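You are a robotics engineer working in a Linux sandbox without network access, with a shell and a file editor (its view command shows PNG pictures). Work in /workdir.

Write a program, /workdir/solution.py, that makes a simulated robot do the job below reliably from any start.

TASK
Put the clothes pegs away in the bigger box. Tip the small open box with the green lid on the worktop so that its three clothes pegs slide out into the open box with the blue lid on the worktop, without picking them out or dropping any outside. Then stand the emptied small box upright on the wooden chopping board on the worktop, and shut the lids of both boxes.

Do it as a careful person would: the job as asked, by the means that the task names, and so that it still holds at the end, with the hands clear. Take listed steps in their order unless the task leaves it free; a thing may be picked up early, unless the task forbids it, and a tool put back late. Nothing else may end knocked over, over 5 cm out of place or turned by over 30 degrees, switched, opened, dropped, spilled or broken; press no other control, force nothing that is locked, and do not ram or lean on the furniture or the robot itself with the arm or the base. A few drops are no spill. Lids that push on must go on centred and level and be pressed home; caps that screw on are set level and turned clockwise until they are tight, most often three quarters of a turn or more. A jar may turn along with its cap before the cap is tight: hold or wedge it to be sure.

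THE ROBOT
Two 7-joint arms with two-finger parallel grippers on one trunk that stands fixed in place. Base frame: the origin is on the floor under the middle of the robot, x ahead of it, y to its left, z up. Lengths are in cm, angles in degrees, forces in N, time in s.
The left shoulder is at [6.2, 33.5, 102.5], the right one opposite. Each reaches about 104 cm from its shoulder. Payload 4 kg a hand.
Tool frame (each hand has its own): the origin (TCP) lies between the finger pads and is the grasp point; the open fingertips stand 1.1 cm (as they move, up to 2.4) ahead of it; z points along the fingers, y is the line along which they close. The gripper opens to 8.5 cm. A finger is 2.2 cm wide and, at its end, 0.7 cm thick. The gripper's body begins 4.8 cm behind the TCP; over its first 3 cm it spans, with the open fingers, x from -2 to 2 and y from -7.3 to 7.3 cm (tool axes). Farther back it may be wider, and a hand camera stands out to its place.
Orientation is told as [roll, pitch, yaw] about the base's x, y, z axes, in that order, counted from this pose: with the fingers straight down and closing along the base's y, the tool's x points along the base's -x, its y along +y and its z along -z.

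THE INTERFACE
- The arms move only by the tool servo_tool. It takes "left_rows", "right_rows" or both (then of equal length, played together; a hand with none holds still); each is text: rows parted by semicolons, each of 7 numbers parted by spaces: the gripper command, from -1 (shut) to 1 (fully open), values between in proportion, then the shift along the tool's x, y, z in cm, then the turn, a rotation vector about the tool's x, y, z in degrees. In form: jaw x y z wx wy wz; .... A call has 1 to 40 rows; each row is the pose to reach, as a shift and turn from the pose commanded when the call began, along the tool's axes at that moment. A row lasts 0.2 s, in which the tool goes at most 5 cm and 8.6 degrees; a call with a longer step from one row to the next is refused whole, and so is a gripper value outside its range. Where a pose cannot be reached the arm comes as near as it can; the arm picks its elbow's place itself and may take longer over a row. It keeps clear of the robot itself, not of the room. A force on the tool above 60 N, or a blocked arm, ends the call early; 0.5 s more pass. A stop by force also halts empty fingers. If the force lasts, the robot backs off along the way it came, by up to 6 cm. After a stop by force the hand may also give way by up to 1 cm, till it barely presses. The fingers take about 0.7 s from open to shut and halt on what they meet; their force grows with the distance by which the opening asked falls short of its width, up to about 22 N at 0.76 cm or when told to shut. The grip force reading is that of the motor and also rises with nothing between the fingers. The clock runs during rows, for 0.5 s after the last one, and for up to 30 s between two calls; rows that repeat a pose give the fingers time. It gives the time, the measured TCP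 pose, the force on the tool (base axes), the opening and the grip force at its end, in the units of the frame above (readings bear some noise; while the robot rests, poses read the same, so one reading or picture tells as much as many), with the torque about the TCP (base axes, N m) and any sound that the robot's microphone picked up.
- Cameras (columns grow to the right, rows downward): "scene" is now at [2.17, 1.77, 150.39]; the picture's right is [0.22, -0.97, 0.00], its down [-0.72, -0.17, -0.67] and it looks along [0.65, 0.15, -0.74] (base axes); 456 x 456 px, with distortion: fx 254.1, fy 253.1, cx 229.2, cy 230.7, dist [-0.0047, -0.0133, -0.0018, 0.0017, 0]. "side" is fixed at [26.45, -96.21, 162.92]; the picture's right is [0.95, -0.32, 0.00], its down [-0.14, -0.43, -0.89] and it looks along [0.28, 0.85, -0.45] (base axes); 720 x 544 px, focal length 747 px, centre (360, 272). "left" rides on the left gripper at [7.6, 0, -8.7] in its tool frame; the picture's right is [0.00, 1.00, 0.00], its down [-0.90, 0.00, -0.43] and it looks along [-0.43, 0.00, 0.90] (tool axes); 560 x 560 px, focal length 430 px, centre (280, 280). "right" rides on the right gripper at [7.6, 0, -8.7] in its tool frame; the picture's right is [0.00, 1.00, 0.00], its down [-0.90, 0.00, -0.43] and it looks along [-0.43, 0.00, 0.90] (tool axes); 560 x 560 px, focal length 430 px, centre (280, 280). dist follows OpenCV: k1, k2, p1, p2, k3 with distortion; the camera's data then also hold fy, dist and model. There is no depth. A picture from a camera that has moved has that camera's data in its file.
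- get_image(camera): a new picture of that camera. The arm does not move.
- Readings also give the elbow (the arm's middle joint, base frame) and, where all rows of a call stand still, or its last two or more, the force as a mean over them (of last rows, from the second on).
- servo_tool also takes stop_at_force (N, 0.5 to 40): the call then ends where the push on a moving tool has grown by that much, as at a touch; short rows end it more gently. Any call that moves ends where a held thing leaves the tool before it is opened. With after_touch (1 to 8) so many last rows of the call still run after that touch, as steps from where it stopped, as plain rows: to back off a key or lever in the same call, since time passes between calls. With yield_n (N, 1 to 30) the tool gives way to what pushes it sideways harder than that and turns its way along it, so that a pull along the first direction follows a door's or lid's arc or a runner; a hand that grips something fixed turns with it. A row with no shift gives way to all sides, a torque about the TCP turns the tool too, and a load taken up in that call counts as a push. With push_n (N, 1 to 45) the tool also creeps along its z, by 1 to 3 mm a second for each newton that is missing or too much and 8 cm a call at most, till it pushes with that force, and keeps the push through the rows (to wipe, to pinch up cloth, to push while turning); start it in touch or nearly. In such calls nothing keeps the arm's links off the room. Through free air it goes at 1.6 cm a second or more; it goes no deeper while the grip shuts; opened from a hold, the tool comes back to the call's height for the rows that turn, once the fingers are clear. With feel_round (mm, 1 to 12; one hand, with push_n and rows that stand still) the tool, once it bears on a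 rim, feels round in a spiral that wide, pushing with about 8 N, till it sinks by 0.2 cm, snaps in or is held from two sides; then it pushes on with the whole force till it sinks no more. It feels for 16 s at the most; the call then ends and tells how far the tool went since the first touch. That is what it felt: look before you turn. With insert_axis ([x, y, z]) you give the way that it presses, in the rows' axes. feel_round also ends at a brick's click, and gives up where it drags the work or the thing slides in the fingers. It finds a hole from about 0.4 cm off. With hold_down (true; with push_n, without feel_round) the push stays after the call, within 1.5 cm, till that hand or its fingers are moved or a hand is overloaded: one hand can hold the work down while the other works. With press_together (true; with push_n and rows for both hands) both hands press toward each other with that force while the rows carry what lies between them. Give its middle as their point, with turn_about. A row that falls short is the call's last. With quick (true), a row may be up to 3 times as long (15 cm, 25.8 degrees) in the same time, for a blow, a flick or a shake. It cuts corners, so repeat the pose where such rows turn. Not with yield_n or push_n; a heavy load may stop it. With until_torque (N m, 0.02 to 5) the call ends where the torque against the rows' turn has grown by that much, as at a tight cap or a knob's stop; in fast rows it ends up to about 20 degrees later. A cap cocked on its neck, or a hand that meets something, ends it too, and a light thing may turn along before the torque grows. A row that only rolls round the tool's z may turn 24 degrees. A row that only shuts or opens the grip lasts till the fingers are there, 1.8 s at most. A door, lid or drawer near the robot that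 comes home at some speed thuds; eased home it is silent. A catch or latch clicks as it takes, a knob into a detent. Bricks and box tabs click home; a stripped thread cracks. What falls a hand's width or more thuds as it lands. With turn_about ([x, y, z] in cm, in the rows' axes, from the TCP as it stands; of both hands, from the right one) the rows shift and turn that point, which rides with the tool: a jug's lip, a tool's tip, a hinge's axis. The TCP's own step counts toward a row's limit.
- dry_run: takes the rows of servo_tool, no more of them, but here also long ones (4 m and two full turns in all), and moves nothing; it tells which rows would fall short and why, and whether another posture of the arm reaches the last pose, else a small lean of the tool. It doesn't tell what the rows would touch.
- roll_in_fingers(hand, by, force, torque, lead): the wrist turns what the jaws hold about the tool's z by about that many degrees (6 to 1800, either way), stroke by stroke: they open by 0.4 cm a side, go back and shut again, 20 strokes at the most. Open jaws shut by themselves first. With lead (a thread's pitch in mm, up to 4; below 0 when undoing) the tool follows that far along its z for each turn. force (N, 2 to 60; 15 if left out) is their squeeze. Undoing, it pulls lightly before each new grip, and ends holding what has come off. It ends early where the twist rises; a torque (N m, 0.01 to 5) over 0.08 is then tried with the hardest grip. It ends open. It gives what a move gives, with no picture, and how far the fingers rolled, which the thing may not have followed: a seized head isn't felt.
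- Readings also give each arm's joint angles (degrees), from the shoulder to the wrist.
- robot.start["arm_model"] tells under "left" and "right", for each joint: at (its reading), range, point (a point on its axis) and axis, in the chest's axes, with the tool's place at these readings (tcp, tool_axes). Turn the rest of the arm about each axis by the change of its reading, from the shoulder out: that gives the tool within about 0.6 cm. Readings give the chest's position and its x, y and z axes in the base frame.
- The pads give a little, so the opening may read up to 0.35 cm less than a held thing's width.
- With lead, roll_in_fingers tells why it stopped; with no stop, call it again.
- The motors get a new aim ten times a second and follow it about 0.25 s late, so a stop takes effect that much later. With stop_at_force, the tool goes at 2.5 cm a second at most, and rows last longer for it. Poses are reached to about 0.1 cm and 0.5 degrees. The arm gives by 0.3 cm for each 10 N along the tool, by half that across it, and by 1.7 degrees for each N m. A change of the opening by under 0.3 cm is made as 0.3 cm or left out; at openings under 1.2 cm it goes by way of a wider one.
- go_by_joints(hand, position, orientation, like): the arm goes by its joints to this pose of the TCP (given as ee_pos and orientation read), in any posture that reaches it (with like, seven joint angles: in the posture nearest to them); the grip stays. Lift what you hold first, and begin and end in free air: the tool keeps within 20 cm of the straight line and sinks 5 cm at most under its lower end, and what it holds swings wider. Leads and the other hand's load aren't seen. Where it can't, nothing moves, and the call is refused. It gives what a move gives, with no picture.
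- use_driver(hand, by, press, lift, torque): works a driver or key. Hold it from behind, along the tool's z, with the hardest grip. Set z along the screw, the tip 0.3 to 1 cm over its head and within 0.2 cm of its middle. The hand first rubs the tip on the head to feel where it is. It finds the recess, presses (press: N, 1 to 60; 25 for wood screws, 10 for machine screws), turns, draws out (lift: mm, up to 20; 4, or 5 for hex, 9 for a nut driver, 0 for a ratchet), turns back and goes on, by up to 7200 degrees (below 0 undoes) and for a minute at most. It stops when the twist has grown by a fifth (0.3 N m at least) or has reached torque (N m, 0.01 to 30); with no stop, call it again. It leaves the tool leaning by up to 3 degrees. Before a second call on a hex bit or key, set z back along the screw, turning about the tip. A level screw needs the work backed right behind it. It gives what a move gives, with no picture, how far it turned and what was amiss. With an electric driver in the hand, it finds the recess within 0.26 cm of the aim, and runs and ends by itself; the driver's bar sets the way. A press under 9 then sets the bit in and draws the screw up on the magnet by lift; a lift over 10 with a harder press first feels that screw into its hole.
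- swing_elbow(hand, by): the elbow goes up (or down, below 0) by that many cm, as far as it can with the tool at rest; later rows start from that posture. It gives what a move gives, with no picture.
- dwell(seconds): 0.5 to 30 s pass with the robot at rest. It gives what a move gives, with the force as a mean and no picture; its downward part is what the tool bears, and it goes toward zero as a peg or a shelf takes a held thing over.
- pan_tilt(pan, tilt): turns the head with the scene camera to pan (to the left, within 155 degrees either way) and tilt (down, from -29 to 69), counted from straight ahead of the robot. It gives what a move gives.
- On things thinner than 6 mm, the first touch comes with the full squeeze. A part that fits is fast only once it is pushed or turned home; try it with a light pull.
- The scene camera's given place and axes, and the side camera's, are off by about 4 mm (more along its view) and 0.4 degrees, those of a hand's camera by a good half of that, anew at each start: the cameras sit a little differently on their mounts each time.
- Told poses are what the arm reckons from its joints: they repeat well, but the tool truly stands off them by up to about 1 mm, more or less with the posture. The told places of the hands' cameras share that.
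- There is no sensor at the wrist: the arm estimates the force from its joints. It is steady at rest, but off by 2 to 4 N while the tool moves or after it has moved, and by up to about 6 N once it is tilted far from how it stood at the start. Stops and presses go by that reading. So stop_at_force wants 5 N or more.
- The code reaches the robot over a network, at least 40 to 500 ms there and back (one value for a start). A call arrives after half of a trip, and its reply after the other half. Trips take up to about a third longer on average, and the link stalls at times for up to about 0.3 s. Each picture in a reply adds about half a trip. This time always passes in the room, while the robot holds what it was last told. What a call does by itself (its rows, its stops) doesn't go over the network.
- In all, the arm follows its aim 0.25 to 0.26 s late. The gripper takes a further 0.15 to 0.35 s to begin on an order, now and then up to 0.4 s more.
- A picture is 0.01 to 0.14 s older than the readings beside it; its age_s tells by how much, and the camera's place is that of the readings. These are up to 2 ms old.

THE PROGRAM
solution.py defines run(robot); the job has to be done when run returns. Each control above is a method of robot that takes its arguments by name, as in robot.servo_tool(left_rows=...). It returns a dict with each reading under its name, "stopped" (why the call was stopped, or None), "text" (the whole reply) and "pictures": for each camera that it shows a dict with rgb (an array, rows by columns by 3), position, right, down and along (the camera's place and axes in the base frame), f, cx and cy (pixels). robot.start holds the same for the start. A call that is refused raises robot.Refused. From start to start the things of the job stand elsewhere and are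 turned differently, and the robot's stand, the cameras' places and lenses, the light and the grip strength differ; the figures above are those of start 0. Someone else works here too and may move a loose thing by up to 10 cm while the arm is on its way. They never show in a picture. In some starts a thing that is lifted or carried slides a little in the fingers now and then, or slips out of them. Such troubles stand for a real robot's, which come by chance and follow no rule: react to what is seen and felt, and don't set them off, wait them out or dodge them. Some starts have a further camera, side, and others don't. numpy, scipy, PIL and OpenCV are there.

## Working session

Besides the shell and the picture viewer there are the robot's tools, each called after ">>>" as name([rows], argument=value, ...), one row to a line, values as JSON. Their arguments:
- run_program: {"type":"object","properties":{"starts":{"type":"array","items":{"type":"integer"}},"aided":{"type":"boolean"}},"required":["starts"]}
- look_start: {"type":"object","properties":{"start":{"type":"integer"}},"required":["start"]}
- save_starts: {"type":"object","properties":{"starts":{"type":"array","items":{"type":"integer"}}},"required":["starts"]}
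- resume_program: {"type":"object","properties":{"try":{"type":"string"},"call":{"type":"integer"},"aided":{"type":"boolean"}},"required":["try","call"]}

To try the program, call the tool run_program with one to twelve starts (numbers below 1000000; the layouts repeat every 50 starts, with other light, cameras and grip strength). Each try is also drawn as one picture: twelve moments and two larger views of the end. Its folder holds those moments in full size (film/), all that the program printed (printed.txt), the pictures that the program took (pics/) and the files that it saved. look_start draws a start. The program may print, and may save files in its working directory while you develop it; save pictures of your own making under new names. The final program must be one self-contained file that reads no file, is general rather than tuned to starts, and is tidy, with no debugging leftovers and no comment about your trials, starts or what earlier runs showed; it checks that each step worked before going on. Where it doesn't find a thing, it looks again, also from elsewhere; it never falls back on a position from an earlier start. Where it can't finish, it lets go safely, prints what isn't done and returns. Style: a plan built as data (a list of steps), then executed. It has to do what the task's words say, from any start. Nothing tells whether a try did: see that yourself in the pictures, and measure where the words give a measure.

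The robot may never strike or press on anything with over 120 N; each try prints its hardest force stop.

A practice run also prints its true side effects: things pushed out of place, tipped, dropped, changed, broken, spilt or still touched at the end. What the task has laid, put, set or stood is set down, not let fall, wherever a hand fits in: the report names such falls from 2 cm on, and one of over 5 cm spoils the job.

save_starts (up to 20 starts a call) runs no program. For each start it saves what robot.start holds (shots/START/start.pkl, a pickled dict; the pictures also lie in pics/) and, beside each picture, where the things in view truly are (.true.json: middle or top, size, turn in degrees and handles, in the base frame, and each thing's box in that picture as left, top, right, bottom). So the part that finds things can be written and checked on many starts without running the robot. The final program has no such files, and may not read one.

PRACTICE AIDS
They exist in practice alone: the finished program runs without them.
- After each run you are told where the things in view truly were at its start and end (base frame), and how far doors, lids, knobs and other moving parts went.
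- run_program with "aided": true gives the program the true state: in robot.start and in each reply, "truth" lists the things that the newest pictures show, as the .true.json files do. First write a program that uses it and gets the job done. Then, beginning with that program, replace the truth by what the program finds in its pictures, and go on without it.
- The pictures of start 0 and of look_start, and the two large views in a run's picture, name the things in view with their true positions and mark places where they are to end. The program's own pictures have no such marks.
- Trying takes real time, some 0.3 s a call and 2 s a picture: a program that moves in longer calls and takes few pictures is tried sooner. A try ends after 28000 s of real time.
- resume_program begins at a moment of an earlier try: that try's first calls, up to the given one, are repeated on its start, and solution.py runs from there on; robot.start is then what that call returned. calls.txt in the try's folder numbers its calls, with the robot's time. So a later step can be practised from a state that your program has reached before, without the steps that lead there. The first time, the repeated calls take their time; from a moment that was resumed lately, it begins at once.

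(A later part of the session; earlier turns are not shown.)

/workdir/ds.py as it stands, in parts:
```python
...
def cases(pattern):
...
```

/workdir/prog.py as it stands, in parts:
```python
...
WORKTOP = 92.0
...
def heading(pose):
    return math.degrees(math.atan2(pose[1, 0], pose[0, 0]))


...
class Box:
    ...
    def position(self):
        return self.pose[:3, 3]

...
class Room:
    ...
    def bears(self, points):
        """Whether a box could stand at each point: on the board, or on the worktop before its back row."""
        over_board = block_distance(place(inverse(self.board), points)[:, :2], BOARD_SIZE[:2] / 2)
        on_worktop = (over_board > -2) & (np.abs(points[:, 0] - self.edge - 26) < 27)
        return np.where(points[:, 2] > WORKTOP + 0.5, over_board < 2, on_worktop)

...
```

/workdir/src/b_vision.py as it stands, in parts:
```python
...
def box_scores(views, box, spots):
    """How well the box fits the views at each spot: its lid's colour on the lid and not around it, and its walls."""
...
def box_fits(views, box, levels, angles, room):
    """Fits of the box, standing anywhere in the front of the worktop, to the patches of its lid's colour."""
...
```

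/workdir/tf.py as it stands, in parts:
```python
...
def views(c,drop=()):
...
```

>>> run_program(starts=[35,36,37,38,39,56,1065,2002], aided=true)

```text
start 35: the program ran to its end; ended at 274 s after 147 calls; force stops 0; side effects: none; picture: runs/023_start35/film.png
truly, at the start (base frame, cm): snack box middle [47.0, 5.0, 94.2], turned 0.0 degrees; lunch box middle [57.8, -14.1, 95.0], turned -62.0 degrees; clothes peg middle [47.0, 7.0, 92.9], turned 0.0 degrees; clothes peg middle [47.0, 5.0, 92.9], turned 0.0 degrees; clothes peg middle [47.0, 3.0, 92.9], turned 0.0 degrees; bamboo chopping board middle [51.5, 32.0, 92.6], turned 88.0 degrees; snack box lid middle [47.0, 10.9, 100.4], turned to 115.0 degrees (shut 0.0, open 115.0); lunch box lid middle [65.5, -10.0, 103.7], turned to 115.0 degrees (shut 0.0, open 115.0); clothes peg jaw middle [47.0, 7.0, 93.8], turned to -0.0 degrees (shut 0.0, open 13.0); clothes peg jaw middle [47.0, 5.0, 93.8], turned to -0.0 degrees (shut 0.0, open 13.0); clothes peg jaw middle [47.0, 3.0, 93.8], turned to -0.0 degrees (shut 0.0, open 13.0); sticky note middle [59.0, 1.5, 150.5], turned -90.0 degrees
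truly, at the end (base frame, cm): snack box middle [51.2, 31.6, 95.5], turned 45.0 degrees; lunch box middle [57.7, -14.1, 95.0], turned -62.0 degrees; clothes peg middle [53.1, -15.7, 92.9], turned -62.0 degrees; clothes peg middle [54.7, -14.3, 92.9], turned -55.0 degrees; bamboo chopping board middle [51.5, 32.0, 92.6], turned 88.0 degrees; snack box lid middle [51.3, 31.5, 98.1], turned to -0.0 degrees (shut 0.0, open 115.0); lunch box lid middle [57.6, -14.2, 98.3], turned to -0.0 degrees (shut 0.0, open 115.0); sticky note middle [59.0, 1.5, 150.5], turned -90.0 degrees
truly, parts that move: snack box lid turns from 0 (shut) to 115 (open) degrees: 115 at the start, -0 to 115 on the way, -0 at the end; lunch box lid turns from 0 (shut) to 115 (open) degrees: 115 at the start, -0 to 115 on the way, -0 at the end; clothes peg jaw turns from 0 (shut) to 13 (open) degrees: -0 at the start, -0 to -0 on the way, -0 at the end; clothes peg jaw turns from 0 (shut) to 13 (open) degrees: -0 at the start, -0 to -0 on the way, -0 at the end; clothes peg jaw turns from 0 (shut) to 13 (open) degrees: -0 at the start, -0 to -0 on the way, -0 at the end; lid turns from 0 (shut) to 82 (open) degrees: -0 at the start, -0 to -0 on the way, -0 at the end; bowl cupboard drawer slides from 0 (shut) to 410 (open) mm: 0 at the start, 0 to 0 on the way, 0 at the end; switch turns from 0 (shut) to 14 (open) degrees: 0 at the start, 0 to 0 on the way, 0 at the end
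The pegs are in the lunch box, the small box stands on the board and both lids are shut.
time 269.4 calls 147

start 36: the program ran to its end; ended at 200 s after 123 calls; force stops 0; side effects: none; picture: runs/023_start36/film.png
truly, at the start (base frame, cm): snack box middle [57.0, 5.0, 94.2], turned 0.0 degrees; lunch box middle [66.6, -26.7, 95.0], turned -53.0 degrees; clothes peg middle [57.0, 7.0, 92.9], turned 0.0 degrees; clothes peg middle [57.0, 5.0, 92.9], turned 0.0 degrees; clothes peg middle [57.0, 3.0, 92.9], turned 0.0 degrees; bamboo chopping board middle [59.1, 38.4, 92.6], turned -64.0 degrees; snack box lid middle [57.0, 10.9, 100.4], turned to 115.0 degrees (shut 0.0, open 115.0); lunch box lid middle [73.6, -21.5, 103.7], turned to 115.0 degrees (shut 0.0, open 115.0); clothes peg jaw middle [57.0, 7.0, 93.8], turned to -0.0 degrees (shut 0.0, open 13.0); clothes peg jaw middle [57.0, 5.0, 93.8], turned to -0.0 degrees (shut 0.0, open 13.0); clothes peg jaw middle [57.0, 3.0, 93.8], turned to -0.0 degrees (shut 0.0, open 13.0)
truly, at the end (base frame, cm): snack box middle [58.7, 38.6, 95.5], turned 15.0 degrees; lunch box middle [66.5, -26.8, 95.0], turned -53.0 degrees; clothes peg middle [62.4, -29.7, 93.5], turned -55.0 degrees; clothes peg middle [63.1, -28.9, 93.5], turned -55.0 degrees; clothes peg middle [63.5, -27.0, 93.5], turned -52.0 degrees; bamboo chopping board middle [59.1, 38.4, 92.6], turned -64.0 degrees; snack box lid middle [58.7, 38.4, 98.1], turned to -0.0 degrees (shut 0.0, open 115.0); lunch box lid middle [66.4, -26.8, 98.3], turned to -0.0 degrees (shut 0.0, open 115.0); red checked tea towel middle [65.8, -58.2, 136.2], its own corners [[65.0, -53.6, 121.7], [64.4, -62.2, 120.7], [66.2,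 -63.0, 121.2], [65.8, -54.2, 120.5]], 6% lying open
truly, parts that move: snack box lid turns from 0 (shut) to 115 (open) degrees: 115 at the start, -0 to 115 on the way, -0 at the end; lunch box lid turns from 0 (shut) to 115 (open) degrees: 115 at the start, -0 to 115 on the way, -0 at the end; clothes peg jaw turns from 0 (shut) to 13 (open) degrees: -0 at the start, -0 to -0 on the way, -0 at the end; clothes peg jaw turns from 0 (shut) to 13 (open) degrees: -0 at the start, -0 to -0 on the way, -0 at the end; clothes peg jaw turns from 0 (shut) to 13 (open) degrees: -0 at the start, -0 to -0 on the way, -0 at the end; bowl cupboard drawer slides from 0 (shut) to 410 (open) mm: 0 at the start, 0 to 0 on the way, 0 at the end; food box cupboard drawer slides from 0 (shut) to 410 (open) mm: 0 at the start, 0 to 0 on the way, 0 at the end; clothes peg jaw turns from 0 (shut) to 13 (open) degrees: -0 at the start, -0 to -0 on the way, -0 at the end
The pegs are in the lunch box, the small box stands on the board and both lids are shut.
time 197.8 calls 123

start 37: the program ran to its end; ended at 216 s after 123 calls; force stops 0; side effects: none; picture: runs/023_start37/film.png
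truly, at the start (base frame, cm): snack box middle [57.0, 5.0, 94.2], turned 0.0 degrees; lunch box middle [61.1, -15.2, 95.0], turned 139.0 degrees; clothes peg middle [57.0, 7.0, 92.9], turned 0.0 degrees; clothes peg middle [57.0, 5.0, 92.9], turned 0.0 degrees; clothes peg middle [57.0, 3.0, 92.9], turned 0.0 degrees; bamboo chopping board middle [56.4, 41.8, 92.6], turned 77.0 degrees; snack box lid middle [57.0, 10.9, 100.4], turned to 115.0 degrees (shut 0.0, open 115.0); lunch box lid middle [55.4, -21.8, 103.7], turned to 115.0 degrees (shut 0.0, open 115.0); clothes peg jaw middle [57.0, 3.0, 93.8], turned to -0.0 degrees (shut 0.0, open 13.0); clothes peg jaw middle [57.0, 7.0, 93.8], turned to -0.0 degrees (shut 0.0, open 13.0); clothes peg jaw middle [57.0, 5.0, 93.8], turned to -0.0 degrees (shut 0.0, open 13.0); sticky note middle [68.9, 1.5, 150.5], turned -90.0 degrees
truly, at the end (base frame, cm): snack box middle [56.8, 40.5, 95.5], turned 16.0 degrees; lunch box middle [61.1, -15.2, 95.0], turned 139.0 degrees; clothes peg middle [59.7, -18.7, 92.9], turned -42.0 degrees; clothes peg middle [60.7, -17.2, 92.9], turned -42.0 degrees; bamboo chopping board middle [56.4, 41.8, 92.6], turned 77.0 degrees; snack box lid middle [56.9, 40.4, 98.1], turned to -0.0 degrees (shut 0.0, open 115.0); lunch box lid middle [61.2, -15.1, 98.3], turned to -0.0 degrees (shut 0.0, open 115.0)
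truly, parts that move: snack box lid turns from 0 (shut) to 115 (open) degrees: 115 at the start, -0 to 115 on the way, -0 at the end; lunch box lid turns from 0 (shut) to 115 (open) degrees: 115 at the start, -0 to 115 on the way, -0 at the end; clothes peg jaw turns from 0 (shut) to 13 (open) degrees: -0 at the start, -0 to -0 on the way, -0 at the end; clothes peg jaw turns from 0 (shut) to 13 (open) degrees: -0 at the start, -0 to -0 on the way, -0 at the end; clothes peg jaw turns from 0 (shut) to 13 (open) degrees: -0 at the start, -0 to -0 on the way, -0 at the end; food box cupboard drawer slides from 0 (shut) to 410 (open) mm: 0 at the start, 0 to 0 on the way, 0 at the end; bowl cupboard drawer slides from 0 (shut) to 410 (open) mm: 0 at the start, 0 to 0 on the way, 0 at the end; clothes peg jaw turns from 0 (shut) to 13 (open) degrees: -0 at the start, -0 to -0 on the way, -0 at the end
The pegs are in the lunch box, the small box stands on the board and both lids are shut.
time 212.0 calls 123

start 38: the program ran to its end; ended at 255 s after 162 calls; force stops 0; side effects: none; picture: runs/023_start38/film.png
truly, at the start (base frame, cm): snack box middle [52.0, 0.0, 94.2], turned 0.0 degrees; lunch box middle [61.9, -12.3, 95.0], turned -177.0 degrees; clothes peg middle [52.0, 2.0, 92.9], turned 0.0 degrees; clothes peg middle [52.0, 0.0, 92.9], turned 0.0 degrees; clothes peg middle [52.0, -2.0, 92.9], turned 0.0 degrees; bamboo chopping board middle [56.0, 28.9, 92.6], turned 94.0 degrees; snack box lid middle [52.0, 5.9, 100.4], turned to 115.0 degrees (shut 0.0, open 115.0); lunch box lid middle [62.3, -21.0, 103.7], turned to 115.0 degrees (shut 0.0, open 115.0); clothes peg jaw middle [52.0, 2.0, 93.8], turned to -0.0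 degrees (shut 0.0, open 13.0); clothes peg jaw middle [52.0, 0.0, 93.8], turned to -0.0 degrees (shut 0.0, open 13.0); clothes peg jaw middle [52.0, -2.0, 93.8], turned to -0.0 degrees (shut 0.0, open 13.0); sticky note middle [63.9, -3.5, 150.5], turned -90.0 degrees
truly, at the end (base frame, cm): snack box middle [55.5, 29.1, 95.5], turned 45.0 degrees; lunch box middle [62.0, -12.2, 95.0], turned -177.0 degrees; clothes peg middle [59.9, -13.5, 93.5], turned -74.0 degrees; clothes peg middle [61.4, -13.0, 93.5], turned -75.0 degrees; clothes peg middle [62.8, -12.5, 93.5], turned -73.0 degrees; bamboo chopping board middle [56.0, 28.9, 92.6], turned 94.0 degrees; snack box lid middle [55.6, 29.0, 98.1], turned to -0.0 degrees (shut 0.0, open 115.0); lunch box lid middle [62.0, -12.1, 98.3], turned to -0.0 degrees (shut 0.0, open 115.0); sticky note middle [63.9, -3.5, 150.5], turned -90.0 degrees
truly, parts that move: snack box lid turns from 0 (shut) to 115 (open) degrees: 115 at the start, -0 to 115 on the way, -0 at the end; lunch box lid turns from 0 (shut) to 115 (open) degrees: 115 at the start, -0 to 115 on the way, -0 at the end; clothes peg jaw turns from 0 (shut) to 13 (open) degrees: -0 at the start, -0 to -0 on the way, -0 at the end; clothes peg jaw turns from 0 (shut) to 13 (open) degrees: -0 at the start, -0 to -0 on the way, -0 at the end; clothes peg jaw turns from 0 (shut) to 13 (open) degrees: -0 at the start, -0 to -0 on the way, -0 at the end; lid turns from 0 (shut) to 82 (open) degrees: -0 at the start, -0 to -0 on the way, -0 at the end; front right hob knob turns from 0 (shut) to 240 (open) degrees: -0 at the start, -0 to -0 on the way, -0 at the end; bowl cupboard drawer slides from 0 (shut) to 410 (open) mm: 0 at the start, 0 to 0 on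 the way, 0 at the end
The pegs are in the lunch box, the small box stands on the board and both lids are shut.
time 251.5 calls 162

start 39: the program ran to its end; ended at 232 s after 133 calls; force stops 0; side effects: none; picture: runs/023_start39/film.png
truly, at the start (base frame, cm): snack box middle [52.0, 5.0, 94.2], turned 0.0 degrees; lunch box middle [50.9, -31.8, 95.1], turned 108.0 degrees; clothes peg middle [52.0, 7.0, 92.9], turned 0.0 degrees; clothes peg middle [52.0, 5.0, 92.9], turned 0.0 degrees; clothes peg middle [52.0, 3.0, 92.9], turned 0.0 degrees; bamboo chopping board middle [54.2, 38.3, 92.6], turned -168.0 degrees; snack box lid middle [52.0, 10.9, 100.4], turned to 115.0 degrees (shut 0.0, open 115.0); lunch box lid middle [42.5, -34.3, 103.8], turned to 115.0 degrees (shut 0.0, open 115.0); clothes peg jaw middle [52.0, 7.0, 93.8], turned to -0.0 degrees (shut 0.0, open 13.0); clothes peg jaw middle [52.0, 5.0, 93.8], turned to -0.0 degrees (shut 0.0, open 13.0); clothes peg jaw middle [52.0, 3.0, 93.8], turned to -0.0 degrees (shut 0.0, open 13.0); sticky note middle [64.0, 1.5, 150.5], turned -90.0 degrees
truly, at the end (base frame, cm): snack box middle [54.3, 37.9, 95.5], turned 16.0 degrees; lunch box middle [50.9, -31.8, 95.1], turned 108.0 degrees; clothes peg middle [49.0, -34.2, 93.0], turned 106.0 degrees; clothes peg middle [48.0, -28.9, 93.9], turned -4.0 degrees; bamboo chopping board middle [54.2, 38.3, 92.6], turned -168.0 degrees; snack box lid middle [54.3, 37.8, 98.1], turned to -0.0 degrees (shut 0.0, open 115.0); lunch box lid middle [51.0, -31.7, 98.4], turned to -0.0 degrees (shut 0.0, open 115.0); red checked tea towel middle [60.8, -58.2, 136.2], its own corners [[60.0, -53.6, 121.7], [59.4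, -62.2, 120.7], [61.2, -63.0, 121.2], [60.8, -54.2, 120.5]], 6% lying open; clothes peg jaw middle [47.9, -29.7, 93.9], turned to -0.0 degrees (shut 0.0, open 13.0); clothes peg jaw middle [48.2, -34.4, 93.0], turned to -0.0 degrees (shut 0.0, open 13.0)
truly, parts that move: snack box lid turns from 0 (shut) to 115 (open) degrees: 115 at the start, -0 to 115 on the way, -0 at the end; lunch box lid turns from 0 (shut) to 115 (open) degrees: 115 at the start, -0 to 115 on the way, -0 at the end; clothes peg jaw turns from 0 (shut) to 13 (open) degrees: -0 at the start, -0 to -0 on the way, -0 at the end; clothes peg jaw turns from 0 (shut) to 13 (open) degrees: -0 at the start, -0 to -0 on the way, -0 at the end; clothes peg jaw turns from 0 (shut) to 13 (open) degrees: -0 at the start, -0 to -0 on the way, -0 at the end; clothes peg jaw turns from 0 (shut) to 13 (open) degrees: -0 at the start, -0 to -0 on the way, -0 at the end; food box cupboard drawer slides from 0 (shut) to 410 (open) mm: 0 at the start, 0 to 0 on the way, 0 at the end; bowl cupboard drawer slides from 0 (shut) to 410 (open) mm: 0 at the start, 0 to 0 on the way, 0 at the end
The pegs are in the lunch box, the small box stands on the board and both lids are shut.
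time 228.3 calls 133

start 56: the program ran to its end; ended at 279 s after 141 calls; force stops 0; side effects: none; picture: runs/023_start56/film.png
truly, at the start (base frame, cm): snack box middle [52.0, 0.0, 94.2], turned 0.0 degrees; lunch box middle [77.6, -18.8, 95.0], turned 149.0 degrees; clothes peg middle [52.0, 2.0, 92.9], turned 0.0 degrees; clothes peg middle [52.0, 0.0, 92.9], turned 0.0 degrees; clothes peg middle [52.0, -2.0, 92.9], turned 0.0 degrees; bamboo chopping board middle [54.3, 39.8, 92.6], turned -120.0 degrees; snack box lid middle [52.0, 5.9, 100.4], turned to 115.0 degrees (shut 0.0, open 115.0); lunch box lid middle [73.1, -26.2, 103.7], turned to 115.0 degrees (shut 0.0, open 115.0); clothes peg jaw middle [52.0, 2.0, 93.8], turned to -0.0 degrees (shut 0.0, open 13.0); clothes peg jaw middle [52.0, 0.0, 93.8], turned to -0.0 degrees (shut 0.0, open 13.0); clothes peg jaw middle [52.0, -2.0, 93.8], turned to -0.0 degrees (shut 0.0, open 13.0)
truly, at the end (base frame, cm): snack box middle [53.6, 39.3, 95.5], turned 62.0 degrees; lunch box middle [77.7, -18.7, 95.0], turned 149.0 degrees; clothes peg middle [74.7, -22.8, 93.7], turned -31.0 degrees; clothes peg middle [75.6, -21.3, 93.5], turned -23.0 degrees; clothes peg middle [76.0, -20.3, 93.5], turned -23.0 degrees; bamboo chopping board middle [54.3, 39.8, 92.6], turned -120.0 degrees; snack box lid middle [53.8, 39.3, 98.1], turned to -0.0 degrees (shut 0.0, open 115.0); lunch box lid middle [77.7, -18.6, 98.3], turned to -0.0 degrees (shut 0.0, open 115.0)
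truly, parts that move: snack box lid turns from 0 (shut) to 115 (open) degrees: 115 at the start, -0 to 115 on the way, -0 at the end; lunch box lid turns from 0 (shut) to 115 (open) degrees: 115 at the start, -0 to 115 on the way, -0 at the end; clothes peg jaw turns from 0 (shut) to 13 (open) degrees: -0 at the start, -0 to -0 on the way, -0 at the end; clothes peg jaw turns from 0 (shut) to 13 (open) degrees: -0 at the start, -0 to -0 on the way, -0 at the end; clothes peg jaw turns from 0 (shut) to 13 (open) degrees: -0 at the start, -0 to -0 on the way, -0 at the end; lid turns from 0 (shut) to 82 (open) degrees: -0 at the start, -0 to -0 on the way, -0 at the end; front right hob knob turns from 0 (shut) to 240 (open) degrees: -0 at the start, -0 to -0 on the way, -0 at the end; bowl cupboard drawer slides from 0 (shut) to 410 (open) mm: 0 at the start, 0 to 0 on the way, 0 at the end
The pegs are in the lunch box, the small box stands on the board and both lids are shut.
time 271.2 calls 141

start 1065: the program ran to its end; ended at 227 s after 132 calls; force stops 0; side effects: none; picture: runs/023_start1065/film.png
truly, at the start (base frame, cm): snack box middle [47.0, -5.0, 94.2], turned 0.0 degrees; lunch box middle [76.3, -24.1, 95.0], turned -33.0 degrees; clothes peg middle [47.0, -3.0, 92.9], turned 0.0 degrees; clothes peg middle [47.0, -5.0, 92.9], turned 0.0 degrees; clothes peg middle [47.0, -7.0, 92.9], turned 0.0 degrees; bamboo chopping board middle [51.1, 32.4, 92.6], turned -146.0 degrees; snack box lid middle [47.0, 0.9, 100.4], turned to 115.0 degrees (shut 0.0, open 115.0); lunch box lid middle [81.0, -16.8, 103.7], turned to 115.0 degrees (shut 0.0, open 115.0); clothes peg jaw middle [47.0, -3.0, 93.8], turned to -0.0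 degrees (shut 0.0, open 13.0); clothes peg jaw middle [47.0, -5.0, 93.8], turned to -0.0 degrees (shut 0.0, open 13.0); clothes peg jaw middle [47.0, -7.0, 93.8], turned to -0.0 degrees (shut 0.0, open 13.0); sticky note middle [58.9, -8.5, 150.5], turned -90.0 degrees
truly, at the end (base frame, cm): snack box middle [51.7, 31.9, 95.5], turned 47.0 degrees; lunch box middle [76.3, -24.2, 95.0], turned -33.0 degrees; clothes peg middle [72.6, -27.8, 93.5], turned -33.0 degrees; clothes peg middle [72.9, -26.8, 93.5], turned -33.0 degrees; clothes peg middle [73.1, -25.7, 93.5], turned -33.0 degrees; bamboo chopping board middle [51.1, 32.4, 92.6], turned -146.0 degrees; snack box lid middle [51.8, 31.8, 98.1], turned to -0.0 degrees (shut 0.0, open 115.0); lunch box lid middle [76.2, -24.3, 98.3], turned to -0.0 degrees (shut 0.0, open 115.0); red checked tea towel middle [55.8, -68.2, 136.2], its own corners [[55.0, -63.6, 121.7], [54.4, -72.2, 120.7], [56.2, -73.0, 121.2], [55.8, -64.2, 120.5]], 6% lying open; sticky note middle [58.9, -8.5, 150.5], turned -90.0 degrees
truly, parts that move: snack box lid turns from 0 (shut) to 115 (open) degrees: 115 at the start, -0 to 115 on the way, -0 at the end; lunch box lid turns from 0 (shut) to 115 (open) degrees: 115 at the start, -0 to 115 on the way, -0 at the end; clothes peg jaw turns from 0 (shut) to 13 (open) degrees: -0 at the start, -0 to -0 on the way, -0 at the end; clothes peg jaw turns from 0 (shut) to 13 (open) degrees: -0 at the start, -0 to -0 on the way, -0 at the end; clothes peg jaw turns from 0 (shut) to 13 (open) degrees: -0 at the start, -0 to -0 on the way, -0 at the end; front right hob knob turns from 0 (shut) to 240 (open) degrees: -0 at the start, -0 to -0 on the way, -0 at the end; bowl cupboard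 drawer slides from 0 (shut) to 410 (open) mm: 0 at the start, 0 to 0 on the way, 0 at the end; back right hob knob turns from 0 (shut) to 240 (open) degrees: -0 at the start, -0 to -0 on the way, -0 at the end
The pegs are in the lunch box, the small box stands on the board and both lids are shut.
time 224.9 calls 132

start 2002: the program ran to its end; ended at 482 s after 229 calls; force stops 0; side effects: none; picture: runs/023_start2002/film.png
truly, at the start (base frame, cm): snack box middle [47.0, -5.0, 94.2], turned 0.0 degrees; lunch box middle [71.6, -24.7, 95.0], turned -168.0 degrees; clothes peg middle [47.0, -3.0, 92.9], turned 0.0 degrees; clothes peg middle [47.0, -5.0, 92.9], turned 0.0 degrees; clothes peg middle [47.0, -7.0, 92.9], turned 0.0 degrees; bamboo chopping board middle [51.1, 42.7, 92.6], turned 1.0 degrees; snack box lid middle [47.0, 0.9, 100.4], turned to 115.0 degrees (shut 0.0, open 115.0); lunch box lid middle [73.4, -33.2, 103.7], turned to 115.0 degrees (shut 0.0, open 115.0); clothes peg jaw middle [47.0, -3.0, 93.8], turned to -0.0 degrees (shut 0.0, open 13.0); clothes peg jaw middle [47.0, -5.0, 93.8], turned to -0.0 degrees (shut 0.0, open 13.0); clothes peg jaw middle [47.0, -7.0, 93.8], turned to -0.0 degrees (shut 0.0, open 13.0); sticky note middle [58.9, -8.5, 150.5], turned -90.0 degrees
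truly, at the end (base frame, cm): snack box middle [51.1, 42.6, 95.5], turned -45.0 degrees; lunch box middle [71.6, -24.6, 95.0], turned -168.0 degrees; clothes peg middle [71.2, -26.5, 93.5], turned -68.0 degrees; clothes peg middle [72.3, -26.0, 93.5], turned -67.0 degrees; clothes peg middle [73.8, -25.0, 93.5], turned -59.0 degrees; bamboo chopping board middle [51.1, 42.7, 92.6], turned 2.0 degrees; snack box lid middle [51.0, 42.5, 98.1], turned to -0.0 degrees (shut 0.0, open 115.0); lunch box lid middle [71.5, -24.5, 98.3], turned to -0.0 degrees (shut 0.0, open 115.0); red checked tea towel middle [55.8, -68.2, 136.2], its own corners [[55.0, -63.6, 121.7], [54.4, -72.2, 120.7], [56.2, -73.0, 121.2], [55.8, -64.2, 120.5]], 6% lying open; sticky note middle [58.9, -8.5, 150.5], turned -90.0 degrees
truly, parts that move: snack box lid turns from 0 (shut) to 115 (open) degrees: 115 at the start, -0 to 115 on the way, -0 at the end; lunch box lid turns from 0 (shut) to 115 (open) degrees: 115 at the start, -0 to 115 on the way, -0 at the end; clothes peg jaw turns from 0 (shut) to 13 (open) degrees: -0 at the start, -0 to -0 on the way, -0 at the end; clothes peg jaw turns from 0 (shut) to 13 (open) degrees: -0 at the start, -0 to -0 on the way, -0 at the end; clothes peg jaw turns from 0 (shut) to 13 (open) degrees: -0 at the start, -0 to -0 on the way, -0 at the end; back right hob knob turns from 0 (shut) to 240 (open) degrees: -0 at the start, -0 to -0 on the way, -0 at the end; front right hob knob turns from 0 (shut) to 240 (open) degrees: -0 at the start, -0 to -0 on the way, -0 at the end; back left hob knob turns from 0 (shut) to 240 (open) degrees: -0 at the start, -0 to -0 on the way, -0 at the end
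shut the small box: the small box is not to be seen
The pegs are in the lunch box, the small box stands on the board and both lids are shut.
time 475.1 calls 229
```

```bash
cd /workdir; python3 summ.py 023 | cut -c1-420 | head -60; ls runs/023*/pics/000_side.png
```

```text
023_start35 grip/box:l c4.2 y0 p23 | lunch box c5.3 (1, -60, 12, 2.7) | board c0.6 | reach/green lid:r c0.4 y37 p18 | reach/green lid:l c0.0 y-75 p62 | [114]click | reach/blue lid:l c3.6 y-60 p32 | [135]click maxerr [0.1 0.2 1.  3.6]
023_start36 grip/box:r c4.5 y-0 p23 | lunch box c4.6 (1, -50, 4, 2.6) | [36]thud | board c0.0 | reach/green lid:l c1.2 y-21 p52 | reach/green lid:l c0.0 y-30 p62 | [91]click | reach/blue lid:l c2.7 y-45 p40 | [111]click maxerr [0.3 0.2 1.3 0.9]
023_start37 grip/box:r c8.4 y-0 p23 | lunch box c8.5 (1, -40, 4, 3.1) | [37]thud | board c0.0 | reach/green lid:l c1.2 y-20 p52 | reach/green lid:l c0.0 y-45 p62 | [91]click | reach/blue lid:r c0.0 y45 p76 | [112]click maxerr [0.5 0.6 0.4 2.4]
023_start38 grip/box:l c7.0 y-0 p23 | lunch box c7.1 (1, -80, 12, 1.0) | board c0.6 | reach/green lid:r c0.4 y37 p18 | reach/green lid:l c0.0 y-75 p62 | [130]click | reach/blue lid:r c0.1 y30 p62 | [151]click maxerr [0.2 0.2 0.9 2. ]
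023_start39 grip/box:r c9.4 y-0 p23 | lunch box c9.0 (1, -70, 4, 3.0) | [37]thud, thud | board c0.0 | reach/green lid:l c1.2 y-21 p52 | reach/green lid:l c0.0 y-45 p62 | [103]click | reach/blue lid:r c0.0 y60 p62 | [122]click maxerr [0.3 0.3 0.8 2. ]
023_start56 grip/box:l c8.5 y0 p23 | lunch box c8.4 (1, -30, 4, 3.1) | [43]thud | board c0.9 | reach/green lid:r c0.4 y52 p18 | reach/green lid:l c0.0 y-60 p62 | [109]click | reach/blue lid:r c1.5 y30 p40 | [129]click maxerr [0.3 0.3 1.2 2.6]
023_start1065 grip/box:l c6.6 y-0 p23 | lunch box c4.5 (1, -30, 4, 2.6) | board c0.6 | reach/green lid:r c0.4 y37 p18 | reach/green lid:l c0.1 y-60 p62 | [97]click | reach/blue lid:l c4.2 y-60 p32 | [119]click maxerr [0.2 0.2 1.  1.7]
023_start2002 grip/box:l c7.5 y0 p23 | lunch box c7.6 (1, -70, 12, 1.0) | board c1.2 | reach/green lid:l c0.4 y-54 p18 | 
   !![166] SETBACK the small box is not to be seen
   | reach/green lid:l c0.0 y-45 p62 | [192]click | reach/blue lid:r c3.2 y0 p40 | [216]click maxerr [0.5 0.2 0.7 1.3]
runs/023_start1065/pics/000_side.png
runs/023_start2002/pics/000_side.png
runs/023_start35/pics/000_side.png
runs/023_start36/pics/000_side.png
runs/023_start37/pics/000_side.png
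runs/023_start38/pics/000_side.png
runs/023_start39/pics/000_side.png
runs/023_start56/pics/000_side.png
```

```bash
cd /workdir; grep -av "pic " runs/023_start2002/log.txt | sed -E 's/ +/ /g; s/pegs .*//' | cut -c1-170 | grep -aE '^\[ ?(9[0-9]|1[0-8][0-9]) ' | cut -c1-130 | head -48; cat > t9.py <<'E'
from tf import *
for run,cid,drop in (('016_start15',':11',()),):
  for c in cases(run):
    if c['id'].endswith(cid) and c['truth'].colour=='blue':
        V=views(c,drop);t=c['truth'];print(t.position,c['edge'].edge,c['edge'].bears(t.position[None]))
        for f in box_fits(V,c['kind'],(WORKTOP,),(115,),c['edge']):
            a=np.array([*f.box.position,heading(f.box.pose)]);b=np.array([*t.position,heading(t.pose)])
            print(a,b,np.round(box_scores(V,t,np.linspace(a,b,9)),2).tolist())
E
python3 t9.py
```

```text
[ 90 177.9] servo l 23 j-1.0 [ 47.1 44.7 101.9] err [-0. 0. -0.] F [ 4.7 0.8 -0.2] w 0.55 [-108.6 78.2 -89.8 131.9 19.4 7.1 119.6]
[ 91 179.9] servo l 3 j-0.6 [ 47.1 44.7 101.9] err [ 0. -0. 0.] F [ 4.7 1. -0.1] w 1.88 [-108.6 78.1 -89.8 132. 19.4 6.9 119.6] dq
[ 92 181.8] servo l 4 j-0.6 [ 42. 47.5 103.2] err [ 0. -0. 0.1] F [5.1 1.3 0.1] w 1.88 [-119.4 81. -95.1 130.6 18.9 19.6 119.7] dq
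[ 93 184.5] joints l [ 36.6 49.2 101. ] [-120.1 50.9 -80.6 116.8 -10.2 49.8 109.7] dq 1 
[ 94 187.3] joints l [ 37.6 49.3 115.2] [-119.7 19.2 -63.3 103.3 -41.5 80.6 102.4] dq 2 
[ 95 189.8] joints l [ 42. 38. 133.] [-114.2 -9.3 -45.6 89.7 -69.2 107.5 91.7] dq 7 
[105 204.1] joints l [ 31. 54.3 121.2] [-143.1 11.9 -72.9 91.7 -37.8 94. 100.1] dq 2 
[110 209.8] joints l [ 42. 37.9 133. ] [-115.3 -9.5 -46.5 89.5 -69.4 107.8 91.4] dq 6 
[111 214.9] joints l [ 36.9 28.5 122.8] [-80.8 -9.7 -38.6 92.8 -45.9 103.3 52.7] dq 5 
[112 217.9] joints l [ 29.2 25.9 115.8] [-57.4 -11.5 -38. 96.4 -24.2 101.1 17. ] dq 1 
[113 221.0] joints l [ 25.3 29. 113.2] [-26.6 -11.8 -32.5 99.5 -1.3 97.9 -20.9] dq 1 
[114 224.0] joints l [ 27.6 31.6 115.2] [ 1.1 -12.9 -29.4 102.8 21.3 94.4 -58.1] dq 0 
[115 227.0] joints l [ 33.3 28. 121.3] [ 28.4 -13.7 -26.6 106.1 43.9 90.8 -95.5] dq 2 
[120 233.2] joints l [ 52. 27.4 122.9] [ 13.5 -8.2 -18. 109.5 59.7 49. -93.4] dq 1 
[121 236.4] joints l [ 61.4 28.4 122. ] [ 4.3 -3.2 -3.9 113.5 74. 6.9 -89.4] dq 4 
[122 239.7] joints l [ 59.6 29.1 116.1] [ -6.6 2. 9.2 117.4 91.9 -35.9 -89.5] dq 8 
[123 243.0] joints l [ 47.3 29.1 112.5] [-27.2 7.4 12.1 120.8 108.3 -77.8 -88. ] dq 1 
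[124 245.4] joints l [ 41.9 38. 133. ] [-26.4 -8.5 24.8 91.6 121.4 -92.3 -95.7] dq 1 
[125 250.4] joints l [ 57.8 27.2 122. ] [-12.4 3.1 7.5 98.5 119.7 -57.9 -97.3] dq 2 
[126 253.2] joints l [ 62.2 10.9 108.7] [ 7.4 14.5 -3.6 105.3 117.9 -24. -99.4] dq 1 
[127 256.1] joints l [55.4 -3.8 96.9] [ 24.6 25.7 -17.2 112. 117.6 9.7 -102.7] dq 3 
[128 259.2] joints l [ 53. -17.5 119.9] [ 31.2 25.3 -43.9 85.8 85.8 48.9 -77.3] dq 2 
[129 262.4] joints l [ 30. -17. 126.6] [ 35.7 25.6 -73.5 59.7 55.3 89.8 -52.4] dq 2 
[134 268.8] joints l [ 39.8 4.8 117.9] [ 15.1 14.3 -40.9 70.3 17.7 90.7 -7. ] dq 0 
[135 272.3] joints l [ 41.1 20.6 119.1] [ -9.9 3.1 -12.9 80.7 -20.1 91.2 38.3] dq 5 
[136 275.6] joints l [ 42. 38.1 133.1] [-25.4 -8.5 25.5 91.5 -58.4 92.2 84.3] dq 0 
[137 281.2] joints r [ 43.6 -27.9 121.3] [-11.3 -22. -0.1 112.5 -31.8 48.7 43.6] dq 0 
[142 287.4] joints r [ 42.1 -38. 133. ] [-23.9 -8.6 26.7 91.6 -58.2 91.8 83.7] dq 2 
[143 292.2] joints r [ 31.7 -23. 125.1] [ 10. -20.6 17.4 96.2 -28.9 87.2 44.2] dq 0 
[144 295.4] joints r [ 24.5 -21.2 122.3] [ 43.4 -32.4 8.6 101. -0.2 82.6 6.1] dq 1 
[145 298.4] joints r [ 23.7 -19.7 127.8] [ 76.2 -44.5 0.2 105.6 27.8 76.7 -32. ] dq 3 
[150 304.6] joints r [ 24.7 -21. 122.7] [ 41. -32.3 8.3 100.8 -1.6 82. 7.6] dq 1 
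[151 307.6] joints r [ 32.1 -23.1 125.3] [ 8.3 -20.7 16.6 96.3 -29.4 86.7 45. ] dq 0 
[152 310.7] joints r [ 42.1 -38. 133.1] [-24.4 -8.7 26.1 91.6 -58.1 91.7 83.7] dq 1 
[153 317.8] joints l [ 31.9 27.8 116.9] [ -3.5 -19. 0.3 102.1 -12.7 81.9 8.6] dq 0 
[154 322.8] joints l [ 31.6 27.1 121.2] [ 16.3 -30.1 -25.4 112.8 31.9 70.5 -65.7] dq 2 
[159 330.5] joints l [ 32.1 27.9 117.1] [ -4. -19.4 0.2 102.3 -12.9 81.1 8.6] dq 1 
[160 335.5] joints l [ 42. 38. 133.1] [-24.3 -8.8 26.3 91.7 -58.1 91.7 84. ] dq 2 
[161 341.1] joints r [ 28.3 -36.6 126.5] [ 8.3 -29.8 25.2 93.1 -12.5 89.3 44.2] dq 1 
[166 347.4] joints r [ 42.1 -38. 133.1] [-24.6 -8.5 26. 91.3 -58.2 92.1 83.6] dq 1 
[166 347.4] SETBACK the small box is not to be seen
[166 347.4] STEP shut the small box
[167 353.1] joints l [ 49.5 45.8 112.4] [-15.9 12.8 24.7 85.3 -33.6 81.7 89.6] dq 0 
[168 355.1] servo l 3 j-1.0 [ 49.5 45.8 112.3] err [ 0. -0. -0.] F [ 2.1 -0.6 0.4] w 0.0 [-15.9 12.7 24.7 85.3 -33.6 81.6 89.5] dq
[168 355.1] way reach the green lid left c0.0 yaw -45 pitch 62 0.1s
[178 370.0] joints r [ 45. -24. 116.6] [ -1.8 3.9 -1.9 83.6 -16.7 83.6 33.7] dq 3 
[179 373.7] joints r [ 48.3 -4.3 114. ] [ 27.1 15.8 -22.3 76.2 23.1 74.6 -15. ] dq 2 
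[180 377.3] joints r [ 33.3 28.1 121.3] [ 51.9 27.8 -47.3 68.2 63.6 65.4 -64.1] dq 3 
[ 76.3 -24.1  92. ] 33.5 [ True]
[ 79.5 -26.5  92.  -34.1] [ 76.3 -24.1  92.  -33. ] [1.67, 1.67, 1.88, 2.25, 2.32, 2.28, 2.31, 2.44, 2.42]
```

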